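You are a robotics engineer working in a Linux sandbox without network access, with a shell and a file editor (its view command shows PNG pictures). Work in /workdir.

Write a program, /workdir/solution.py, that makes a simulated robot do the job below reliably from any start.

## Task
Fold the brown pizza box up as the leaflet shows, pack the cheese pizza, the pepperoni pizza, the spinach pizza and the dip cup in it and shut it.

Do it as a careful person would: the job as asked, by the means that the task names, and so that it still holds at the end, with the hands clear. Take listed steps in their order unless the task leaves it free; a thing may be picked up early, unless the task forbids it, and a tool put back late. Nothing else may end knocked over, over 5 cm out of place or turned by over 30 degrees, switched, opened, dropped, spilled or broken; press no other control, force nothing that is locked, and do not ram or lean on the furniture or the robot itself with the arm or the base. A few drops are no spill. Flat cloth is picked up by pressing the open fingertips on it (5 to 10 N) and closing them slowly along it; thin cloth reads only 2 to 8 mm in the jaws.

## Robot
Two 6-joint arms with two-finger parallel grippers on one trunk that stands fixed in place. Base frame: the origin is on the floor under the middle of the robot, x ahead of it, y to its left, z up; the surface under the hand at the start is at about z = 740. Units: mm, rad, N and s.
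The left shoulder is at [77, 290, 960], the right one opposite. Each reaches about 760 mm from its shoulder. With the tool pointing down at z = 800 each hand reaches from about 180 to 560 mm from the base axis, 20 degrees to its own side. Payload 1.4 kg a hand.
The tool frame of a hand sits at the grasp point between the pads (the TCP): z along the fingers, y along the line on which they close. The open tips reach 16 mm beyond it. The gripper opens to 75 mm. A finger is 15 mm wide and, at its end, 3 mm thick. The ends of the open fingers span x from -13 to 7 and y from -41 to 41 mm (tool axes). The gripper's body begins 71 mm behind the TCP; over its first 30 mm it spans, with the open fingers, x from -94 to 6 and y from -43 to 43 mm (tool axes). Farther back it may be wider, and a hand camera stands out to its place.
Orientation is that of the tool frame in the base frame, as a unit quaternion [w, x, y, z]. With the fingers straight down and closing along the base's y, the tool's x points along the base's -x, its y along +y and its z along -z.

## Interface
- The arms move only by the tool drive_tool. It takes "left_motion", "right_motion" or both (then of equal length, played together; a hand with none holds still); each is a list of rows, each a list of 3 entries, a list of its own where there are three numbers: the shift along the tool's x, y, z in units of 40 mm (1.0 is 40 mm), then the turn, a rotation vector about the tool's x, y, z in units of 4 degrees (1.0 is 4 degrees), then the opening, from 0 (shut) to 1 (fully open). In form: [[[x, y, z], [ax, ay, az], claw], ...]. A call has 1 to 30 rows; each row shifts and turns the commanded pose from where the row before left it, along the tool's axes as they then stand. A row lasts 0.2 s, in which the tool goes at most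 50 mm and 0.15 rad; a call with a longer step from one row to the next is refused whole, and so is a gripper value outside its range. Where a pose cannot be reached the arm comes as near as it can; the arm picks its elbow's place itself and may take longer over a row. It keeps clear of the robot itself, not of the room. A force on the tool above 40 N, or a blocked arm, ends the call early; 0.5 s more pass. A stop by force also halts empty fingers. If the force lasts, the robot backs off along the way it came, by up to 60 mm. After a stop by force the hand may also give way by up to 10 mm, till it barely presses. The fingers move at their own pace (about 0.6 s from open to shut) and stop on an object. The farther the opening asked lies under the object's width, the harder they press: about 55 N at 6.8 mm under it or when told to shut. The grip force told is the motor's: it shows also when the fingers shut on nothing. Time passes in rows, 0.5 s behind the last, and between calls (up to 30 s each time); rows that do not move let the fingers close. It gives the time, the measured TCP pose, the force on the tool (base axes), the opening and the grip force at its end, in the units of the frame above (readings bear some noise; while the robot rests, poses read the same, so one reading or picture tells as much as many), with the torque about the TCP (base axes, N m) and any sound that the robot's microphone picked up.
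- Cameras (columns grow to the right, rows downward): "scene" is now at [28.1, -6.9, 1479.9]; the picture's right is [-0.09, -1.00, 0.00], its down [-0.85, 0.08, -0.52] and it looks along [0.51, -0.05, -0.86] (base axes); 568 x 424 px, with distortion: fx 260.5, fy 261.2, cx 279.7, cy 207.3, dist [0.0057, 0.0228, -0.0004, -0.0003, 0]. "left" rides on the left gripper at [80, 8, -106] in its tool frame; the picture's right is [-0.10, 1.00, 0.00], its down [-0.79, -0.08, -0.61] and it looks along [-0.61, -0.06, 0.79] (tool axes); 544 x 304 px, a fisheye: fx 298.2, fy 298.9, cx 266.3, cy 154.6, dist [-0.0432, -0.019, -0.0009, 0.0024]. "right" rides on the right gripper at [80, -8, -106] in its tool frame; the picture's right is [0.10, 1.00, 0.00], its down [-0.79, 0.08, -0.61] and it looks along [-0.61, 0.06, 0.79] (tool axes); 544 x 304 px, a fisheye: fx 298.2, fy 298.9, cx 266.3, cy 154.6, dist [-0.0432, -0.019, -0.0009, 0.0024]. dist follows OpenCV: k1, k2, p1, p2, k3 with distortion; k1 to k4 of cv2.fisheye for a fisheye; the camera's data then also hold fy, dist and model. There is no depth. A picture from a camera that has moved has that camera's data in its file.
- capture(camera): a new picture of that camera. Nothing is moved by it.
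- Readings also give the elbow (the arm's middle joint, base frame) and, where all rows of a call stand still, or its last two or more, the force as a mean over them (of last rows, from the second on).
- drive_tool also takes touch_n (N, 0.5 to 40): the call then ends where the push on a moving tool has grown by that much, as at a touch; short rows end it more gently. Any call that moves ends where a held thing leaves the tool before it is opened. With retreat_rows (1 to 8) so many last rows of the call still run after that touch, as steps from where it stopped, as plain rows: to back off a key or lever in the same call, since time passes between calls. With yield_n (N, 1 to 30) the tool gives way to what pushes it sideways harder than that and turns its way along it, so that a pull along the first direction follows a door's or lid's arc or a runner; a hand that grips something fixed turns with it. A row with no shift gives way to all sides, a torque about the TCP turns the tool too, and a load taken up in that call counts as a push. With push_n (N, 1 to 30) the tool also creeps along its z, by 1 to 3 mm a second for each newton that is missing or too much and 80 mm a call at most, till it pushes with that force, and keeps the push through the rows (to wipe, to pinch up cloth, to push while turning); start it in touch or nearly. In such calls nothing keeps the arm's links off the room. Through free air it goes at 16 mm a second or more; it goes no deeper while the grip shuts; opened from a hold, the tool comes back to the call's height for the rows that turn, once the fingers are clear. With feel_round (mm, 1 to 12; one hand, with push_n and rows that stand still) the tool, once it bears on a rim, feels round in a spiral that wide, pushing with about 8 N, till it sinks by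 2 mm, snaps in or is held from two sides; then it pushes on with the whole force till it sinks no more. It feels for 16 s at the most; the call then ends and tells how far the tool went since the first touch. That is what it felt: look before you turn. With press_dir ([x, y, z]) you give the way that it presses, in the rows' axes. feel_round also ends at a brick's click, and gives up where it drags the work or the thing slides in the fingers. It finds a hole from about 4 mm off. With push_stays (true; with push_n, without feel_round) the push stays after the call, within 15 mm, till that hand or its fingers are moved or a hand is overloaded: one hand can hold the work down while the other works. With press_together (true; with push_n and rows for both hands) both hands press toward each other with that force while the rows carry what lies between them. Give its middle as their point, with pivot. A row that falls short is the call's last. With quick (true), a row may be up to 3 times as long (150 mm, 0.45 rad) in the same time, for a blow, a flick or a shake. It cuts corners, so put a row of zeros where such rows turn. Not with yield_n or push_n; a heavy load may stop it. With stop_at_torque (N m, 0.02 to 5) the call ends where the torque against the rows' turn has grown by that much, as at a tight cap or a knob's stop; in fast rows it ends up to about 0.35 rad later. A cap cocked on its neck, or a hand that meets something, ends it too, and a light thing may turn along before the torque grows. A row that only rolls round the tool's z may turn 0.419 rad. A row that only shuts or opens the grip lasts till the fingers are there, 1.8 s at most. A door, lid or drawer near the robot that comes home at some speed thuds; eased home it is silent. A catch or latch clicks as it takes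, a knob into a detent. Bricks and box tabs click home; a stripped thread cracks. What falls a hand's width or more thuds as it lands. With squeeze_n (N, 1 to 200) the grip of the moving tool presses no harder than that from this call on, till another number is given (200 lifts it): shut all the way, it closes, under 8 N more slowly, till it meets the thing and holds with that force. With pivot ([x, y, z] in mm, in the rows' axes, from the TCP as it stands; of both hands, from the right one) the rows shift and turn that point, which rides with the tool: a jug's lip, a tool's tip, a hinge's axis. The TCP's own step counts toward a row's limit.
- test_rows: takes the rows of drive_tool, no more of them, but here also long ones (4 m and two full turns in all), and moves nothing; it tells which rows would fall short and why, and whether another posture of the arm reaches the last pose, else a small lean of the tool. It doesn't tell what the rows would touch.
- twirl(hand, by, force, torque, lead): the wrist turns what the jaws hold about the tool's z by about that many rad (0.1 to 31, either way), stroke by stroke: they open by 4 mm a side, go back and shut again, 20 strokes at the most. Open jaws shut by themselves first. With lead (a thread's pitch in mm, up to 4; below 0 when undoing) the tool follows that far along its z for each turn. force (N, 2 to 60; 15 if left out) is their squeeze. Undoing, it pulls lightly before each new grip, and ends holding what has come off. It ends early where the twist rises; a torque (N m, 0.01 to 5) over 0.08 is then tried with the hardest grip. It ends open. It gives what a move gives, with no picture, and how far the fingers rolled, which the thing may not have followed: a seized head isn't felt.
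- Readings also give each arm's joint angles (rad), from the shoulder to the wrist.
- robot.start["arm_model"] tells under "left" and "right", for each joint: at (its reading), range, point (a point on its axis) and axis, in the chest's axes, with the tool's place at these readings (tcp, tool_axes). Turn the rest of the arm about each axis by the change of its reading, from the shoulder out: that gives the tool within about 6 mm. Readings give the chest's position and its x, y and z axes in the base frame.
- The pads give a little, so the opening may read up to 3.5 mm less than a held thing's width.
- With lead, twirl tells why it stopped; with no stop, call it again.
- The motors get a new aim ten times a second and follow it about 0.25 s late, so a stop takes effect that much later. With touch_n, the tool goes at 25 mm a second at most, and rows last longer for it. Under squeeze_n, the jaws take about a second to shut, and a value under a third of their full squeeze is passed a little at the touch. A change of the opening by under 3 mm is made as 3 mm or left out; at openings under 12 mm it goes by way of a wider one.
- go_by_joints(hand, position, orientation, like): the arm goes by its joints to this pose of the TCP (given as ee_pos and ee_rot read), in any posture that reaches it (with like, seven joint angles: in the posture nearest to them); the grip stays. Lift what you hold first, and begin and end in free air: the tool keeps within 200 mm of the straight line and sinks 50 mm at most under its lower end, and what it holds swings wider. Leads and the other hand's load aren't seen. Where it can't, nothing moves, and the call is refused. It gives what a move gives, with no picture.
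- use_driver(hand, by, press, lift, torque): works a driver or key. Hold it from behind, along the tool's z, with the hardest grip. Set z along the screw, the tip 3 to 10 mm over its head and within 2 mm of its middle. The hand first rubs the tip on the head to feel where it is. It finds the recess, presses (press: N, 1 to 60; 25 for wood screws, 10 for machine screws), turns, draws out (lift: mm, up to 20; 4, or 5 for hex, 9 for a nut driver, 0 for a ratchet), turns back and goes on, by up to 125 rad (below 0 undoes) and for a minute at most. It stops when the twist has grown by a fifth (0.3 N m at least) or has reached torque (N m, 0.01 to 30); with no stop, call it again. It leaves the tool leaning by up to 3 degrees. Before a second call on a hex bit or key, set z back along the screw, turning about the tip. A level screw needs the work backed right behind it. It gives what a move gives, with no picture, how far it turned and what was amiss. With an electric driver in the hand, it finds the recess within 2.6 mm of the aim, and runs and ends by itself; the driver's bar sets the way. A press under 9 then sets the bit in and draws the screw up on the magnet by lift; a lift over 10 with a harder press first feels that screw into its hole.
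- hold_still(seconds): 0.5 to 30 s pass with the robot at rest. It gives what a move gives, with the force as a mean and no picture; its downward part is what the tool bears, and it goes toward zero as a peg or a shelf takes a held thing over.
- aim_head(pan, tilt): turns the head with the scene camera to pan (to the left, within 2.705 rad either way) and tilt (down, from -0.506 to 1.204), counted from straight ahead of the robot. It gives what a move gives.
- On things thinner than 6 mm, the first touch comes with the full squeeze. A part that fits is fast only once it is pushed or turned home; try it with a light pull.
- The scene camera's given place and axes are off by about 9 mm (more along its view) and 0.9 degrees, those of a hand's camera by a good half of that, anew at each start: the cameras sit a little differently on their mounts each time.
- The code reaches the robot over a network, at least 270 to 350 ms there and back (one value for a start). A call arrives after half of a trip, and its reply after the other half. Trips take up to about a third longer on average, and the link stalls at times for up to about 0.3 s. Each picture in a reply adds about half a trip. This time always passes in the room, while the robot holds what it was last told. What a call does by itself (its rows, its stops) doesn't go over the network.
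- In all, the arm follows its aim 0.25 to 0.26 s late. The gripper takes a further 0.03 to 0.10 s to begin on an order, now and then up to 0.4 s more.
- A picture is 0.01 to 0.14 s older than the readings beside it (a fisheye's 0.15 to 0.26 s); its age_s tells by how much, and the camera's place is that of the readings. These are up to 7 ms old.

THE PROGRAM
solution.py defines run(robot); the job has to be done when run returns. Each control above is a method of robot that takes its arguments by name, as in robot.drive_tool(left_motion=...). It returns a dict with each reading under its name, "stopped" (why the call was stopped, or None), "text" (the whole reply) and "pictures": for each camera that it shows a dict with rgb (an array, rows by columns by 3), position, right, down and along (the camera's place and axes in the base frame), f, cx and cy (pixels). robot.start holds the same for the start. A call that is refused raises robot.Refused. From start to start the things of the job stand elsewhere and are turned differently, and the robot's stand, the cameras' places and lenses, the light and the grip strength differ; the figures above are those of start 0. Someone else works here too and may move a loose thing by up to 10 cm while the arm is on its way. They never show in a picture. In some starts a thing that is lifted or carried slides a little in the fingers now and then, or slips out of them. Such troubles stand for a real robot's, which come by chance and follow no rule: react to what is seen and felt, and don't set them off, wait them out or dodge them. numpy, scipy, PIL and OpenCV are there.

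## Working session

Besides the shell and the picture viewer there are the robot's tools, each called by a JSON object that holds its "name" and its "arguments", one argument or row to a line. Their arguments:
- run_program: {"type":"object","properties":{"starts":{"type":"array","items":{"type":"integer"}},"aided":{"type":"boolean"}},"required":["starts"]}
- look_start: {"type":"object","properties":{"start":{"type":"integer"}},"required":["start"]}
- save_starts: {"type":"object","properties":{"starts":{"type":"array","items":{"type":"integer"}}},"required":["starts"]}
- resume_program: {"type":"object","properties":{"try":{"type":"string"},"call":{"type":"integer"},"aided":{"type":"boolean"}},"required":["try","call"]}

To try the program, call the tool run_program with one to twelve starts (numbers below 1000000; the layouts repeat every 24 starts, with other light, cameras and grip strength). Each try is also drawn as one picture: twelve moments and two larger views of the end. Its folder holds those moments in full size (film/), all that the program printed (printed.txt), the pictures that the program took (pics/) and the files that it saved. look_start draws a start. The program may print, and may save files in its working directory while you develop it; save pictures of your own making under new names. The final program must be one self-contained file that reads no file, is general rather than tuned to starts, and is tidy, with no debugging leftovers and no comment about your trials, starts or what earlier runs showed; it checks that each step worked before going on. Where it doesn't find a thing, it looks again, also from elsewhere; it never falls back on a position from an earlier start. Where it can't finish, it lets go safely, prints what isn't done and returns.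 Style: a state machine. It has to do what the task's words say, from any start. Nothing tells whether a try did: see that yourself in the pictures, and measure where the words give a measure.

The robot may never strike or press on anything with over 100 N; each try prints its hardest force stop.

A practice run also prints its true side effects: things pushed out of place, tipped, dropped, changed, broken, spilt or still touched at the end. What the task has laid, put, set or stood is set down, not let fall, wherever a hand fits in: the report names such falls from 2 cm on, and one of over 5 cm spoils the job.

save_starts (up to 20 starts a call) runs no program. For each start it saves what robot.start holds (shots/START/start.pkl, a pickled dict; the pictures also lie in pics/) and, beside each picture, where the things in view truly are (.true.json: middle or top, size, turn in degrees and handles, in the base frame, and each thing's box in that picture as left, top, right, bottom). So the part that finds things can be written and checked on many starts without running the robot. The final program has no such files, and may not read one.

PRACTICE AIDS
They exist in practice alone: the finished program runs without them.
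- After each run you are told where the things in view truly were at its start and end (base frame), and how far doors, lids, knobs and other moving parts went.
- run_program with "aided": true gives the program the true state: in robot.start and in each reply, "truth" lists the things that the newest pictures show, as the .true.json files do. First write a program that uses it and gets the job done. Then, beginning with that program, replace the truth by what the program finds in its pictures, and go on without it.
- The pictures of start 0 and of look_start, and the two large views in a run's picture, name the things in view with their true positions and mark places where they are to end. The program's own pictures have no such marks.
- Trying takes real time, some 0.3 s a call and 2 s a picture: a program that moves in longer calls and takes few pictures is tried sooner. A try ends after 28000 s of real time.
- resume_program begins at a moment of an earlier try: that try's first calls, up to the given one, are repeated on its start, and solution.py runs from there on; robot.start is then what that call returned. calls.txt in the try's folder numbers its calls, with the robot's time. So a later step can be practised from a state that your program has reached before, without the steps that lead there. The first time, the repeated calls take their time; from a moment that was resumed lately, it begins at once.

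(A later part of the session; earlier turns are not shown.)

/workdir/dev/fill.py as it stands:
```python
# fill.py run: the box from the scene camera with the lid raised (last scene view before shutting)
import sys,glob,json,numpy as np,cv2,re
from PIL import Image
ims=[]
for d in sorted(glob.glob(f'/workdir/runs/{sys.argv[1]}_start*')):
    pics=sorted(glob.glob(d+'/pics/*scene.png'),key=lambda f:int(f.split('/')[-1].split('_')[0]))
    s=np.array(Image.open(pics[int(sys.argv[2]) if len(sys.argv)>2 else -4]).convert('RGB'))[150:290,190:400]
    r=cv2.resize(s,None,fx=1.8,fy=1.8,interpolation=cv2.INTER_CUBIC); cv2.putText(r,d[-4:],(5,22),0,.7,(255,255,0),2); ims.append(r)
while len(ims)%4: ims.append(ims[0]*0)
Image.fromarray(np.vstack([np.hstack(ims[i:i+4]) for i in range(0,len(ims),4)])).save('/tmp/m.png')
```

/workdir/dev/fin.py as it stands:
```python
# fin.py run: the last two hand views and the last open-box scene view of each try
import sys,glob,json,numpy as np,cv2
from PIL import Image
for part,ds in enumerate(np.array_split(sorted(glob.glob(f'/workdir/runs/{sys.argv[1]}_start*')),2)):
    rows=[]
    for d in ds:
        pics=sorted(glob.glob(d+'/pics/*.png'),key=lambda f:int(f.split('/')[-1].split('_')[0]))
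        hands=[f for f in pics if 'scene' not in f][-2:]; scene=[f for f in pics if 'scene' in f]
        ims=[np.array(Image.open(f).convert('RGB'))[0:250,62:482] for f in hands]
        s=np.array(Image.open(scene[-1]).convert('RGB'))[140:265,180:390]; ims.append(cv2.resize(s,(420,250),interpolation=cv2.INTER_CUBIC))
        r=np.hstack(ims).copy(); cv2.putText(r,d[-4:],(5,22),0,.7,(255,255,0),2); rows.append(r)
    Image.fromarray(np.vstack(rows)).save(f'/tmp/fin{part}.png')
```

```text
truly, at the start (base frame, mm): brown pizza box middle [383.0, -132.0, 741.0], turned 19.0 degrees; cheese pizza middle [348.0, 320.0, 760.0], turned -67.0 degrees; brown pizza box inside top [382.0, -131.0, 743.0], turned 19.0 degrees; pepperoni pizza middle [419.0, -471.0, 760.0], turned -163.0 degrees; spinach pizza middle [440.0, 360.0, 760.0], turned 13.0 degrees; dip cup middle [380.0, -564.0, 762.0], turned 157.0 degrees; serving board middle [394.0, 340.0, 746.0], turned -67.0 degrees; brown pizza box left side middle [274.0, -171.0, 741.0], turned to 0.0 degrees (shut 90.0, open 0.0); brown pizza box left front ear middle [314.0, -286.0, 741.0], turned to -0.0 degrees (shut 90.0, open 0.0); brown pizza box front wall middle [423.0, -246.0, 741.0], turned to -0.0 degrees (shut 90.0, open 0.0); brown pizza box wall top middle [432.0, -272.0, 741.0], turned to -0.0 degrees (shut 90.0, open 0.0); brown pizza box inner wall middle [441.0, -297.0, 741.0], turned to 0.0 degrees (shut 90.0, open 0.0); brown pizza box left back ear middle [234.0, -57.0, 741.0], turned to 0.0 degrees (shut 90.0, open 0.0); brown pizza box back wall middle [343.0, -18.0, 741.0], turned to -0.0 degrees (shut 90.0, open 0.0); brown pizza box right side middle [492.0, -94.0, 741.0], turned to 0.0 degrees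 (shut 90.0, open 0.0); brown pizza box right front ear middle [532.0, -209.0, 741.0], turned to -0.0 degrees (shut 90.0, open 0.0)
truly, at the end (base frame, mm): brown pizza box middle [395.0, -149.0, 741.0], turned -2.0 degrees; cheese pizza middle [355.0, -104.0, 751.0], turned -118.0 degrees; brown pizza box inside top [395.0, -147.0, 743.0], turned -2.0 degrees; pepperoni pizza middle [347.0, -180.0, 751.0], turned -109.0 degrees; spinach pizza middle [436.0, -105.0, 751.0], turned 2.0 degrees; dip cup middle [431.0, -184.0, 753.0], turned 155.0 degrees; serving board middle [399.0, -518.0, 746.0], turned 157.0 degrees; serving board middle [394.0, 340.0, 746.0], turned -67.0 degrees; brown pizza box wall top middle [391.0, -242.0, 789.0], turned to 92.2 degrees (shut 90.0, open 0.0); brown pizza box front wall middle [391.0, -245.0, 766.0], turned to 89.4 degrees (shut 90.0, open 0.0); brown pizza box inner wall middle [391.0, -238.0, 766.0], turned to 86.9 degrees (shut 90.0, open 0.0); brown pizza box lid flap middle [391.0, -234.0, 764.0], turned to 85.2 degrees (shut 90.0, open 0.0); brown pizza box left side middle [303.0, -145.0, 766.0], turned to 89.5 degrees (shut 90.0, open 0.0)
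truly, parts that move: brown pizza box left side turns from 90 (shut) to 0 (open) degrees: 0 at the start, 0 to 149.5 on the way, 89.5 at the end; brown pizza box left front ear turns from 90 (shut) to 0 (open) degrees: -0 at the start, -40 to 149.1 on the way, 89.6 at the end; brown pizza box front wall turns from 90 (shut) to 0 (open) degrees: -0 at the start, -0 to 90.6 on the way, 89.4 at the end; brown pizza box wall top turns from 90 (shut) to 0 (open) degrees: -0 at the start, -0 to 98.3 on the way, 92.2 at the end; brown pizza box inner wall turns from 90 (shut) to 0 (open) degrees: 0 at the start, 0 to 111 on the way, 86.9 at the end; brown pizza box left back ear turns from 90 (shut) to 0 (open) degrees: 0 at the start, -40 to 147.8 on the way, 89.4 at the end; brown pizza box back wall turns from 90 (shut) to 0 (open) degrees: -0 at the start, -0 to 90.6 on the way, 87.5 at the end; brown pizza box right side turns from 90 (shut) to 0 (open) degrees: 0 at the start, 0 to 158.1 on the way, 89.6 at the end
The box is folded, packed and shut.

start 4816: the program ran to its end; ended at 2212 s after 733 calls; force stops 0; side effects: none; picture: runs/106_start4816/film.png
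truly, at the start (base frame, mm): brown pizza box middle [499.0, -128.0, 741.0], turned -18.0 degrees; cheese pizza middle [525.0, 417.0, 760.0], turned 48.0 degrees; brown pizza box inside top [500.0, -127.0, 743.0], turned -18.0 degrees; pepperoni pizza middle [681.0, -421.0, 760.0], turned 112.0 degrees; spinach pizza middle [450.0, 483.0, 760.0], turned 128.0 degrees; dip cup middle [586.0, -391.0, 762.0], turned 72.0 degrees; serving board middle [487.0, 450.0, 746.0], turned 48.0 degrees; brown pizza box left front ear middle [351.0, -208.0, 741.0], turned to -0.0 degrees (shut 90.0, open 0.0); brown pizza box left side middle [389.0, -92.0, 741.0], turned to 0.0 degrees (shut 90.0, open 0.0); brown pizza box front wall middle [461.0, -243.0, 741.0], turned to -0.0 degrees (shut 90.0, open 0.0); brown pizza box wall top middle [452.0, -269.0, 741.0], turned to -0.0 degrees (shut 90.0, open 0.0); brown pizza box inner wall middle [444.0, -294.0, 741.0], turned to 0.0 degrees (shut 90.0, open 0.0); brown pizza box left back ear middle [427.0, 22.0, 741.0], turned to 0.0 degrees (shut 90.0, open 0.0); brown pizza box back wall middle [537.0, -14.0, 741.0], turned to -0.0 degrees (shut 90.0, open 0.0); brown pizza box right front ear middle [570.0, -281.0, 741.0], turned to -0.0 degrees (shut 90.0, open 0.0); brown pizza box right side middle [609.0, -165.0, 741.0], turned to 0.0 degrees (shut 90.0, open 0.0)
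truly, at the end (base frame, mm): brown pizza box middle [438.0, -91.0, 741.0], turned -2.0 degrees; cheese pizza middle [397.0, -50.0, 751.0], turned 3.0 degrees; brown pizza box inside top [438.0, -89.0, 743.0], turned -2.0 degrees; pepperoni pizza middle [397.0, -131.0, 751.0], turned 106.0 degrees; spinach pizza middle [484.0, -52.0, 751.0], turned 107.0 degrees; dip cup middle [475.0, -131.0, 753.0], turned 74.0 degrees; serving board middle [487.0, 450.0, 746.0], turned 48.0 degrees; serving board middle [634.0, -406.0, 746.0], turned 72.0 degrees; brown pizza box wall top middle [435.0, -184.0, 789.0], turned to 94.4 degrees (shut 90.0, open 0.0); brown pizza box front wall middle [435.0, -188.0, 766.0], turned to 89.4 degrees (shut 90.0, open 0.0); brown pizza box inner wall middle [436.0, -181.0, 765.0], turned to 84.8 degrees (shut 90.0, open 0.0); brown pizza box lid flap middle [436.0, -176.0, 763.0], turned to 85.1 degrees (shut 90.0, open 0.0)
truly, parts that move: brown pizza box left front ear turns from 90 (shut) to 0 (open) degrees: -0 at the start, -44.3 to 147.5 on the way, 89.6 at the end; brown pizza box left side turns from 90 (shut) to 0 (open) degrees: 0 at the start, -1.5 to 150.5 on the way, 89.7 at the end; brown pizza box front wall turns from 90 (shut) to 0 (open) degrees: -0 at the start, -0 to 90.6 on the way, 89.4 at the end; brown pizza box wall top turns from 90 (shut) to 0 (open) degrees: -0 at the start, -0 to 97.5 on the way, 94.4 at the end; brown pizza box inner wall turns from 90 (shut) to 0 (open) degrees: 0 at the start, 0 to 111.6 on the way, 84.8 at the end; brown pizza box left back ear turns from 90 (shut) to 0 (open) degrees: 0 at the start, -44.3 to 148.7 on the way, 89.4 at the end; brown pizza box back wall turns from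 90 (shut) to 0 (open) degrees: -0 at the start, -0.3 to 90.5 on the way, 87.5 at the end; brown pizza box right front ear turns from 90 (shut) to 0 (open) degrees: -0 at the start, -36.7 to 150 on the way, 89.6 at the end
The box is folded, packed and shut.

start 4817: the program ran to its end; ended at 2846 s after 978 calls; force stops 2, the hardest at 42 N; side effects: none; picture: runs/106_start4817/film.png
truly, at the start (base frame, mm): brown pizza box middle [476.0, -64.0, 741.0], turned -14.0 degrees; cheese pizza middle [675.0, 439.0, 760.0], turned -103.0 degrees; brown pizza box inside top [476.0, -62.0, 743.0], turned -14.0 degrees; pepperoni pizza middle [669.0, -486.0, 760.0], turned 94.0 degrees; spinach pizza middle [773.0, 417.0, 760.0], turned -23.0 degrees; dip cup middle [588.0, -428.0, 762.0], turned 54.0 degrees; serving board middle [628.0, -457.0, 746.0], turned 54.0 degrees; brown pizza box inner wall middle [433.0, -234.0, 741.0], turned to 0.0 degrees (shut 90.0, open 0.0); brown pizza box lid flap middle [560.0, 273.0, 741.0], turned to 0.0 degrees (shut 90.0, open 0.0); brown pizza box left lid wing middle [431.0, 194.0, 741.0], turned to 0.0 degrees (shut 90.0, open 0.0); brown pizza box wall top middle [440.0, -208.0, 741.0], turned to -0.0 degrees (shut 90.0, open 0.0); brown pizza box front wall middle [446.0, -181.0, 741.0], turned to -0.0 degrees (shut 90.0, open 0.0); brown pizza box left front ear middle [334.0, -155.0, 741.0], turned to -0.0 degrees (shut 90.0, open 0.0); serving board middle [724.0, 428.0, 746.0], turned -103.0 degrees
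truly, at the end (base frame, mm): brown pizza box middle [436.0, -87.0, 741.0], turned -2.0 degrees; cheese pizza middle [397.0, -44.0, 751.0], turned 131.0 degrees; brown pizza box inside top [436.0, -85.0, 743.0], turned -2.0 degrees; pepperoni pizza middle [403.0, -130.0, 751.0], turned 91.0 degrees; spinach pizza middle [481.0, -50.0, 751.0], turned -117.0 degrees; dip cup middle [482.0, -131.0, 753.0], turned 45.0 degrees; serving board middle [628.0, -457.0, 746.0], turned 54.0 degrees; brown pizza box wall top middle [432.0, -181.0, 790.0], turned to 86.0 degrees (shut 90.0, open 0.0); brown pizza box front wall middle [432.0, -184.0, 766.0], turned to 89.4 degrees (shut 90.0, open 0.0); brown pizza box inner wall middle [432.0, -177.0, 766.0], turned to 93.2 degrees (shut 90.0, open 0.0); brown pizza box lid flap middle [433.0, -172.0, 769.0], turned to 86.8 degrees (shut 90.0, open 0.0)
truly, parts that move: brown pizza box inner wall turns from 90 (shut) to 0 (open) degrees: 0 at the start, 0 to 110.6 on the way, 93.2 at the end; brown pizza box lid flap turns from 90 (shut) to 0 (open) degrees: 0 at the start, 0 to 107.4 on the way, 86.8 at the end; brown pizza box left lid wing turns from 90 (shut) to 0 (open) degrees: 0 at the start, -1 to 153.6 on the way, 91.3 at the end; brown pizza box wall top turns from 90 (shut) to 0 (open) degrees: -0 at the start, -0 to 98.2 on the way, 86 at the end; brown pizza box front wall turns from 90 (shut) to 0 (open) degrees: -0 at the start, -0 to 90.6 on the way, 89.4 at the end; brown pizza box left front ear turns from 90 (shut) to 0 (open) degrees: -0 at the start, -47.2 to 148.5 on the way, 89.6 at the end; brown pizza box lid turns from 90 (shut) to 0 (open) degrees: 0 at the start, -2.1 to 92.8 on the way, 92.8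 at the end; brown pizza box right lid wing turns from 90 (shut) to 0 (open) degrees: 0 at the start, 0 to 155.3 on the way, 92.5 at the end
make_fold: the finger has slipped off the card
make_fold: the finger has slipped off the card
put_board_back: a move ended early: stopped in row 6 (left hand): the force on the tool passed its limit at 41 N (the readings are from after the stop); the commanded pose is now the measured one
put_board_back: a move ended early: stopped in row 6 (left hand): the force on the tool passed its limit at 42 N (the readings are from after the stop); the commanded pose is now the measured one
The box is folded, packed and shut.

start 4818: the program ran to its end; ended at 2347 s after 781 calls; force stops 0; side effects: none; picture: runs/106_start4818/film.png
truly, at the start (base frame, mm): brown pizza box middle [430.0, -139.0, 741.0], turned 22.0 degrees; cheese pizza middle [414.0, 321.0, 760.0], turned 88.0 degrees; brown pizza box inside top [429.0, -137.0, 743.0], turned 22.0 degrees; pepperoni pizza middle [406.0, -433.0, 760.0], turned -71.0 degrees; spinach pizza middle [314.0, 324.0, 760.0], turned 168.0 degrees; dip cup middle [500.0, -469.0, 762.0], turned -111.0 degrees; brown pizza box left side middle [322.0, -182.0, 741.0], turned to 0.0 degrees (shut 90.0, open 0.0); brown pizza box left front ear middle [369.0, -295.0, 741.0], turned to -0.0 degrees (shut 90.0, open 0.0); brown pizza box left lid wing middle [241.0, 43.0, 741.0], turned to 0.0 degrees (shut 90.0, open 0.0); brown pizza box lid middle [340.0, 80.0, 741.0], turned to 0.0 degrees (shut 90.0, open 0.0); brown pizza box lid flap middle [298.0, 183.0, 741.0], turned to 0.0 degrees (shut 90.0, open 0.0); brown pizza box left back ear middle [277.0,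 -71.0, 741.0], turned to 0.0 degrees (shut 90.0, open 0.0); brown pizza box back wall middle [384.0, -27.0, 741.0], turned to -0.0 degrees (shut 90.0, open 0.0); brown pizza box front wall middle [475.0, -250.0, 741.0], turned to -0.0 degrees (shut 90.0, open 0.0); brown pizza box wall top middle [485.0, -276.0, 741.0], turned to -0.0 degrees (shut 90.0, open 0.0); brown pizza box inner wall middle [496.0, -301.0, 741.0], turned to 0.0 degrees (shut 90.0, open 0.0)
truly, at the end (base frame, mm): brown pizza box middle [399.0, -146.0, 741.0], turned 2.0 degrees; cheese pizza middle [354.0, -107.0, 751.0], turned 62.0 degrees; pepperoni pizza middle [359.0, -183.0, 751.0], turned -19.0 degrees; spinach pizza middle [438.0, -103.0, 751.0], turned -169.0 degrees; serving board middle [453.0, -451.0, 746.0], turned -111.0 degrees; serving board middle [364.0, 323.0, 746.0], turned 88.0 degrees; brown pizza box wall top middle [403.0, -239.0, 789.0], turned to 94.4 degrees (shut 90.0, open 0.0); brown pizza box front wall middle [403.0, -243.0, 766.0], turned to 89.4 degrees (shut 90.0, open 0.0); brown pizza box inner wall middle [402.0, -236.0, 765.0], turned to 84.8 degrees (shut 90.0, open 0.0); brown pizza box lid flap middle [402.0, -231.0, 766.0], turned to 86.0 degrees (shut 90.0, open 0.0); brown pizza box left side middle [308.0, -149.0, 766.0], turned to 89.7 degrees (shut 90.0, open 0.0); brown pizza box left lid wing middle [313.0, -145.0, 769.0], turned to 92.8 degrees (shut 90.0, open 0.0)
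truly, parts that move: brown pizza box left side turns from 90 (shut) to 0 (open) degrees: 0 at the start, 0 to 144 on the way, 89.7 at the end; brown pizza box left front ear turns from 90 (shut) to 0 (open) degrees: -0 at the start, -22.1 to 150.9 on the way, 89.6 at the end; brown pizza box left lid wing turns from 90 (shut) to 0 (open) degrees: 0 at the start, 0 to 156 on the way, 92.8 at the end; brown pizza box lid turns from 90 (shut) to 0 (open) degrees: 0 at the start, -2.1 to 93.7 on the way, 93.7 at the end; brown pizza box lid flap turns from 90 (shut) to 0 (open) degrees: 0 at the start, 0 to 107.2 on the way, 86 at the end; brown pizza box left back ear turns from 90 (shut) to 0 (open) degrees: 0 at the start, -22 to 148.5 on the way, 89.4 at the end; brown pizza box back wall turns from 90 (shut) to 0 (open) degrees: -0 at the start, -0.6 to 90.6 on the way, 87.5 at the end; brown pizza box front wall turns from 90 (shut) to 0 (open) degrees: -0 at the start, -0.8 to 90.8 on the way, 89.4 at the end
The box is folded, packed and shut.

start 4819: the program ran to its end; ended at 2222 s after 722 calls; force stops 0; side effects: none; picture: runs/106_start4819/film.png
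truly, at the start (base frame, mm): brown pizza box middle [525.0, -142.0, 741.0], turned 18.0 degrees; cheese pizza middle [516.0, 361.0, 760.0], turned 122.0 degrees; brown pizza box inside top [525.0, -140.0, 743.0], turned 18.0 degrees; pepperoni pizza middle [553.0, -434.0, 760.0], turned 178.0 degrees; spinach pizza middle [431.0, 308.0, 760.0], turned -158.0 degrees; dip cup middle [486.0, -508.0, 762.0], turned 138.0 degrees; brown pizza box left lid wing middle [350.0, 52.0, 741.0], turned to 0.0 degrees (shut 90.0, open 0.0); brown pizza box lid middle [451.0, 82.0, 741.0], turned to 0.0 degrees (shut 90.0, open 0.0); brown pizza box left side middle [415.0, -178.0, 741.0], turned to 0.0 degrees (shut 90.0, open 0.0); brown pizza box lid flap middle [416.0, 188.0, 741.0], turned to 0.0 degrees (shut 90.0, open 0.0); brown pizza box left back ear middle [378.0, -64.0, 741.0], turned to 0.0 degrees (shut 90.0, open 0.0); brown pizza box left front ear middle [454.0, -294.0, 741.0], turned to -0.0 degrees (shut 90.0, open 0.0); brown pizza box back wall middle [487.0, -27.0, 741.0], turned to -0.0 degrees (shut 90.0, open 0.0); brown pizza box right lid wing middle [550.0, 119.0, 741.0], turned to 0.0 degrees (shut 90.0, open 0.0); brown pizza box front wall middle [563.0, -257.0, 741.0], turned to -0.0 degrees (shut 90.0, open 0.0); brown pizza box wall top middle [572.0, -283.0, 741.0], turned to -0.0 degrees (shut 90.0, open 0.0)
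truly, at the end (base frame, mm): serving board middle [519.0, -471.0, 746.0], turned 138.0 degrees; serving board middle [473.0, 334.0, 746.0], turned 122.0 degrees; brown pizza box wall top middle [446.0, -241.0, 789.0], turned to 94.6 degrees (shut 90.0, open 0.0); brown pizza box front wall middle [446.0, -244.0, 766.0], turned to 89.4 degrees (shut 90.0, open 0.0); brown pizza box inner wall middle [446.0, -237.0, 765.0], turned to 84.5 degrees (shut 90.0, open 0.0); brown pizza box lid flap middle [446.0, -232.0, 768.0], turned to 86.5 degrees (shut 90.0, open 0.0); brown pizza box left side middle [354.0, -148.0, 766.0], turned to 90.4 degrees (shut 90.0, open 0.0)
truly, parts that move: brown pizza box left lid wing turns from 90 (shut) to 0 (open) degrees: 0 at the start, -1.3 to 153.7 on the way, 91.5 at the end; brown pizza box lid turns from 90 (shut) to 0 (open) degrees: 0 at the start, -1.2 to 93.1 on the way, 93.1 at the end; brown pizza box left side turns from 90 (shut) to 0 (open) degrees: 0 at the start, -0.4 to 157.7 on the way, 90.4 at the end; brown pizza box lid flap turns from 90 (shut) to 0 (open) degrees: 0 at the start, 0 to 107.7 on the way, 86.5 at the end; brown pizza box left back ear turns from 90 (shut) to 0 (open) degrees: 0 at the start, -68.6 to 146.9 on the way, 89.4 at the end; brown pizza box left front ear turns from 90 (shut) to 0 (open) degrees: -0 at the start, -68.7 to 151.9 on the way, 89.6 at the end; brown pizza box back wall turns from 90 (shut) to 0 (open) degrees: -0 at the start, -0.3 to 90.6 on the way, 87.4 at the end; brown pizza box right lid wing turns from 90 (shut) to 0 (open) degrees: 0 at the start, 0 to 153.7 on the way, 91.5 at the end
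The box is folded, packed and shut.

start 4820: the program ran to its end; ended at 2770 s after 955 calls; force stops 1, the hardest at 40 N; side effects: none; picture: runs/106_start4820/film.png
truly, at the start (base frame, mm): brown pizza box middle [391.0, 47.0, 741.0], turned -150.0 degrees; cheese pizza middle [578.0, 297.0, 760.0], turned -74.0 degrees; brown pizza box inside top [392.0, 46.0, 743.0], turned -150.0 degrees; pepperoni pizza middle [604.0, -421.0, 760.0], turned 154.0 degrees; spinach pizza middle [674.0, 325.0, 760.0], turned 6.0 degrees; dip cup middle [513.0, -462.0, 762.0], turned 114.0 degrees; brown pizza box inner wall middle [305.0, 200.0, 741.0], turned to 0.0 degrees (shut 90.0, open 0.0); brown pizza box left front ear middle [431.0, 211.0, 741.0], turned to -0.0 degrees (shut 90.0, open 0.0); brown pizza box wall top middle [318.0, 176.0, 741.0], turned to -0.0 degrees (shut 90.0, open 0.0); serving board middle [626.0, 311.0, 746.0], turned -74.0 degrees; brown pizza box right lid wing middle [418.0, -213.0, 741.0], turned to 0.0 degrees (shut 90.0, open 0.0); serving board middle [558.0, -442.0, 746.0], turned 114.0 degrees; brown pizza box front wall middle [332.0, 152.0, 741.0], turned to -0.0 degrees (shut 90.0, open 0.0)
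truly, at the end (base frame, mm): brown pizza box middle [407.0, 104.0, 741.0], turned -180.0 degrees; serving board middle [558.0, -442.0, 746.0], turned 114.0 degrees; brown pizza box wall top middle [407.0, 197.0, 789.0], turned to 93.5 degrees (shut 90.0, open 0.0); brown pizza box front wall middle [407.0, 201.0, 766.0], turned to 89.4 degrees (shut 90.0, open 0.0); brown pizza box inner wall middle [407.0, 194.0, 765.0], turned to 85.6 degrees (shut 90.0, open 0.0)
truly, parts that move: brown pizza box inner wall turns from 90 (shut) to 0 (open) degrees: 0 at the start, 0 to 110.2 on the way, 85.6 at the end; brown pizza box left front ear turns from 90 (shut) to 0 (open) degrees: -0 at the start, -74.6 to 148.1 on the way, 89.6 at the end; brown pizza box wall top turns from 90 (shut) to 0 (open) degrees: -0 at the start, -0 to 98.2 on the way, 93.5 at the end; brown pizza box right lid wing turns from 90 (shut) to 0 (open) degrees: 0 at the start, 0 to 170.4 on the way, 101.5 at the end; brown pizza box front wall turns from 90 (shut) to 0 (open) degrees: -0 at the start, -0.1 to 90.6 on the way, 89.4 at the end; brown pizza box lid flap turns from 90 (shut) to 0 (open) degrees: 0 at the start, 0 to 109.5 on the way, 85.6 at the end; brown pizza box left side turns from 90 (shut) to 0 (open) degrees: 0 at the start, 0 to 159.5 on the way, 89.6 at the end; brown pizza box back wall turns from 90 (shut) to 0 (open) degrees: -0 at the start, -2.2 to 90.6 on the way, 87.5 at the end
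make_fold: the finger has slipped off the card
make_fold: a move ended early: stopped in row 11 (right hand): the force on the tool passed its limit at 40 N (the readings are from after the stop); the commanded pose is now the measured one
make_fold: the finger has slipped off the card
make_fold: a move ended early: stopped in row 6 (right hand): the arm was blocked (hand on something outside); the commanded pose is now the measured one
The box is folded, packed and shut.

start 4821: the program ran to its end; ended at 2256 s after 735 calls; force stops 0; side effects: none; picture: runs/106_start4821/film.png
truly, at the start (base frame, mm): brown pizza box middle [492.0, -14.0, 741.0], turned 167.0 degrees; cheese pizza middle [494.0, 420.0, 760.0], turned 104.0 degrees; brown pizza box inside top [492.0, -16.0, 743.0], turned 167.0 degrees; pepperoni pizza middle [419.0, -482.0, 760.0], turned -36.0 degrees; spinach pizza middle [397.0, 395.0, 760.0], turned -176.0 degrees; dip cup middle [516.0, -458.0, 762.0], turned -76.0 degrees; brown pizza box right back ear middle [353.0, -106.0, 741.0], turned to 0.0 degrees (shut 90.0, open 0.0); brown pizza box right lid wing middle [336.0, -224.0, 741.0], turned to 0.0 degrees (shut 90.0, open 0.0); brown pizza box lid middle [440.0, -244.0, 741.0], turned to 0.0 degrees (shut 90.0, open 0.0); brown pizza box back wall middle [465.0, -132.0, 741.0], turned to -0.0 degrees (shut 90.0, open 0.0); brown pizza box right side middle [379.0, 12.0, 741.0], turned to 0.0 degrees (shut 90.0, open 0.0); brown pizza box right front ear middle [407.0, 131.0, 741.0], turned to -0.0 degrees (shut 90.0, open 0.0); brown pizza box lid flap middle [415.0, -353.0, 741.0], turned to 0.0 degrees (shut 90.0, open 0.0); brown pizza box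 front wall middle [519.0, 104.0, 741.0], turned to -0.0 degrees (shut 90.0, open 0.0); brown pizza box wall top middle [525.0, 131.0, 741.0], turned to -0.0 degrees (shut 90.0, open 0.0); brown pizza box left lid wing middle [542.0, -271.0, 741.0], turned to 0.0 degrees (shut 90.0, open 0.0)
truly, at the end (base frame, mm): brown pizza box inside top [396.0, 83.0, 743.0], turned -179.0 degrees; serving board middle [468.0, -470.0, 746.0], turned -76.0 degrees; serving board middle [445.0, 407.0, 746.0], turned 104.0 degrees; brown pizza box wall top middle [395.0, 178.0, 789.0], turned to 93.8 degrees (shut 90.0, open 0.0); brown pizza box front wall middle [395.0, 182.0, 766.0], turned to 89.4 degrees (shut 90.0, open 0.0); brown pizza box inner wall middle [395.0, 174.0, 765.0], turned to 85.4 degrees (shut 90.0, open 0.0)
truly, parts that move: brown pizza box right back ear turns from 90 (shut) to 0 (open) degrees: 0 at the start, -53.3 to 147.7 on the way, 89.4 at the end; brown pizza box right lid wing turns from 90 (shut) to 0 (open) degrees: 0 at the start, 0 to 155.8 on the way, 92.7 at the end; brown pizza box lid turns from 90 (shut) to 0 (open) degrees: 0 at the start, -1.2 to 94.6 on the way, 94.6 at the end; brown pizza box back wall turns from 90 (shut) to 0 (open) degrees: -0 at the start, -1.1 to 90.6 on the way, 87.5 at the end; brown pizza box right side turns from 90 (shut) to 0 (open) degrees: 0 at the start, 0 to 153.1 on the way, 89.6 at the end; brown pizza box right front ear turns from 90 (shut) to 0 (open) degrees: -0 at the start, -53.4 to 150 on the way, 89.6 at the end; brown pizza box lid flap turns from 90 (shut) to 0 (open) degrees: 0 at the start, 0 to 106.3 on the way, 85.1 at the end; brown pizza box front wall turns from 90 (shut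) to 0 (open) degrees: -0 at the start, -0 to 90.6 on the way, 89.4 at the end
The box is folded, packed and shut.

start 4822: the program ran to its end; ended at 2411 s after 777 calls; force stops 0; side effects: none; picture: runs/106_start4822/film.png
truly, at the start (base frame, mm): brown pizza box middle [389.0, -41.0, 741.0], turned -6.0 degrees; cheese pizza middle [390.0, 484.0, 760.0], turned -13.0 degrees; brown pizza box inside top [390.0, -39.0, 743.0], turned -6.0 degrees; pepperoni pizza middle [436.0, -376.0, 760.0], turned -164.0 degrees; spinach pizza middle [413.0, 581.0, 760.0], turned 67.0 degrees; dip cup middle [396.0, -468.0, 762.0], turned 156.0 degrees; serving board middle [402.0, 532.0, 746.0], turned -13.0 degrees; serving board middle [416.0, -422.0, 746.0], turned 156.0 degrees; brown pizza box lid flap middle [424.0, 304.0, 741.0], turned to 0.0 degrees (shut 90.0, open 0.0); brown pizza box left lid wing middle [308.0, 208.0, 741.0], turned to 0.0 degrees (shut 90.0, open 0.0); brown pizza box inner wall middle [372.0, -215.0, 741.0], turned to 0.0 degrees (shut 90.0, open 0.0); brown pizza box wall top middle [375.0, -189.0, 741.0], turned to -0.0 degrees (shut 90.0, open 0.0); brown pizza box lid middle [413.0, 194.0, 741.0], turned to 0.0 degrees (shut 90.0, open 0.0); brown pizza box left front ear middle [262.0, -152.0, 741.0], turned to -0.0 degrees (shut 90.0, open 0.0); brown pizza box front wall middle [377.0, -161.0, 741.0], turned to -0.0 degrees (shut 90.0, open 0.0); brown pizza box left back ear middle [286.0, 90.0, 741.0], turned to 0.0 degrees (shut 90.0, open 0.0)
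truly, at the end (base frame, mm): brown pizza box middle [410.0, -97.0, 741.0], turned 2.0 degrees; cheese pizza middle [362.0, -54.0, 751.0], turned -69.0 degrees; brown pizza box inside top [410.0, -95.0, 743.0], turned 2.0 degrees; pepperoni pizza middle [371.0, -133.0, 751.0], turned -102.0 degrees; spinach pizza middle [446.0, -53.0, 751.0], turned -117.0 degrees; serving board middle [402.0, 532.0, 746.0], turned -13.0 degrees; serving board middle [416.0, -422.0, 746.0], turned 156.0 degrees; brown pizza box wall top middle [414.0, -190.0, 789.0], turned to 94.0 degrees (shut 90.0, open 0.0); brown pizza box front wall middle [414.0, -194.0, 766.0], turned to 89.4 degrees (shut 90.0, open 0.0); brown pizza box inner wall middle [414.0, -186.0, 765.0], turned to 85.1 degrees (shut 90.0, open 0.0); brown pizza box lid flap middle [414.0, -182.0, 763.0], turned to 85.1 degrees (shut 90.0, open 0.0)
truly, parts that move: brown pizza box lid flap turns from 90 (shut) to 0 (open) degrees: 0 at the start, 0 to 105.4 on the way, 85.1 at the end; brown pizza box left lid wing turns from 90 (shut) to 0 (open) degrees: 0 at the start, 0 to 161.1 on the way, 96 at the end; brown pizza box inner wall turns from 90 (shut) to 0 (open) degrees: 0 at the start, 0 to 111 on the way, 85.1 at the end; brown pizza box wall top turns from 90 (shut) to 0 (open) degrees: -0 at the start, -0 to 98.2 on the way, 94 at the end; brown pizza box lid turns from 90 (shut) to 0 (open) degrees: 0 at the start, 0 to 94.5 on the way, 94.5 at the end; brown pizza box left front ear turns from 90 (shut) to 0 (open) degrees: -0 at the start, -44.6 to 147.3 on the way, 89.6 at the end; brown pizza box front wall turns from 90 (shut) to 0 (open) degrees: -0 at the start, -2.2 to 90.6 on the way, 89.4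 at the end; brown pizza box left back ear turns from 90 (shut) to 0 (open) degrees: 0 at the start, -44.5 to 151.4 on the way, 89.4 at the end
make_fold: the finger has slipped off the card
The box is folded, packed and shut.

start 4823: the program ran to its end; ended at 2336 s after 765 calls; force stops 0; side effects: none; picture: runs/106_start4823/film.png
truly, at the start (base frame, mm): brown pizza box middle [483.0, -64.0, 741.0], turned 13.0 degrees; cheese pizza middle [473.0, 388.0, 760.0], turned -70.0 degrees; brown pizza box inside top [483.0, -63.0, 743.0], turned 13.0 degrees; pepperoni pizza middle [441.0, -492.0, 760.0], turned -79.0 degrees; spinach pizza middle [567.0, 423.0, 760.0], turned 10.0 degrees; dip cup middle [528.0, -541.0, 762.0], turned -119.0 degrees; brown pizza box left side middle [370.0, -90.0, 741.0], turned to 0.0 degrees (shut 90.0, open 0.0); serving board middle [520.0, 405.0, 746.0], turned -70.0 degrees; brown pizza box left front ear middle [398.0, -210.0, 741.0], turned to -0.0 degrees (shut 90.0, open 0.0); brown pizza box lid flap middle [405.0, 274.0, 741.0], turned to 0.0 degrees (shut 90.0, open 0.0); brown pizza box left back ear middle [344.0, 27.0, 741.0], turned to 0.0 degrees (shut 90.0, open 0.0); brown pizza box front wall middle [510.0, -182.0, 741.0], turned to -0.0 degrees (shut 90.0, open 0.0); brown pizza box wall top middle [516.0, -209.0, 741.0], turned to -0.0 degrees (shut 90.0, open 0.0); brown pizza box inner wall middle [522.0, -235.0, 741.0], turned to 0.0 degrees (shut 90.0, open 0.0); brown pizza box back wall middle [456.0, 53.0, 741.0], turned to -0.0 degrees (shut 90.0, open 0.0); brown pizza box lid middle [430.0, 166.0, 741.0], turned to 0.0 degrees (shut 90.0, open 0.0)
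truly, at the end (base frame, mm): brown pizza box middle [396.0, -96.0, 741.0], turned -1.0 degrees; cheese pizza middle [353.0, -49.0, 751.0], turned -119.0 degrees; brown pizza box inside top [396.0, -94.0, 743.0], turned -1.0 degrees; pepperoni pizza middle [352.0, -132.0, 751.0], turned -13.0 degrees; spinach pizza middle [436.0, -51.0, 751.0], turned -33.0 degrees; dip cup middle [433.0, -136.0, 753.0], turned -97.0 degrees; serving board middle [485.0, -516.0, 746.0], turned -119.0 degrees; serving board middle [520.0, 405.0, 746.0], turned -70.0 degrees; brown pizza box wall top middle [394.0, -190.0, 789.0], turned to 94.6 degrees (shut 90.0, open 0.0); brown pizza box front wall middle [394.0, -193.0, 766.0], turned to 89.4 degrees (shut 90.0, open 0.0); brown pizza box inner wall middle [394.0, -186.0, 765.0], turned to 84.5 degrees (shut 90.0, open 0.0); brown pizza box lid flap middle [394.0, -181.0, 766.0], turned to 85.8 degrees (shut 90.0, open 0.0)
truly, parts that move: brown pizza box left side turns from 90 (shut) to 0 (open) degrees: 0 at the start, 0 to 151.3 on the way, 89.8 at the end; brown pizza box left front ear turns from 90 (shut) to 0 (open) degrees: -0 at the start, -47.1 to 149.6 on the way, 89.6 at the end; brown pizza box lid flap turns from 90 (shut) to 0 (open) degrees: 0 at the start, 0 to 109.9 on the way, 85.8 at the end; brown pizza box left back ear turns from 90 (shut) to 0 (open) degrees: 0 at the start, -47.1 to 149.5 on the way, 89.4 at the end; brown pizza box front wall turns from 90 (shut) to 0 (open) degrees: -0 at the start, -2.3 to 90.6 on the way, 89.4 at the end; brown pizza box wall top turns from 90 (shut) to 0 (open) degrees: -0 at the start, -0 to 98.4 on the way, 94.6 at the end; brown pizza box inner wall turns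 from 90 (shut) to 0 (open) degrees: 0 at the start, 0 to 110.7 on the way, 84.5 at the end; brown pizza box back wall turns from 90 (shut) to 0 (open) degrees: -0 at the start, -2.1 to 90.6 on the way, 87.5 at the end
The box is folded, packed and shut.
```

```bash
cd /workdir && cp solution.py clean_106.py && cp -r src src_106 && python3 dev/fin.py 106 && python3 dev/fill.py 106; ls runs/106_start4817; grep -n "stopped\|force on the tool passed" runs/106_start4817/calls.txt | head; sed -n 1,3p runs/106_start4817/calls.txt
```

```text
calls.txt
film
film.png
pics
printed.txt
solution.py
1 1.4 s aim_head
2 3.7 s drive_tool
3 4.7 s go_by_joints
```

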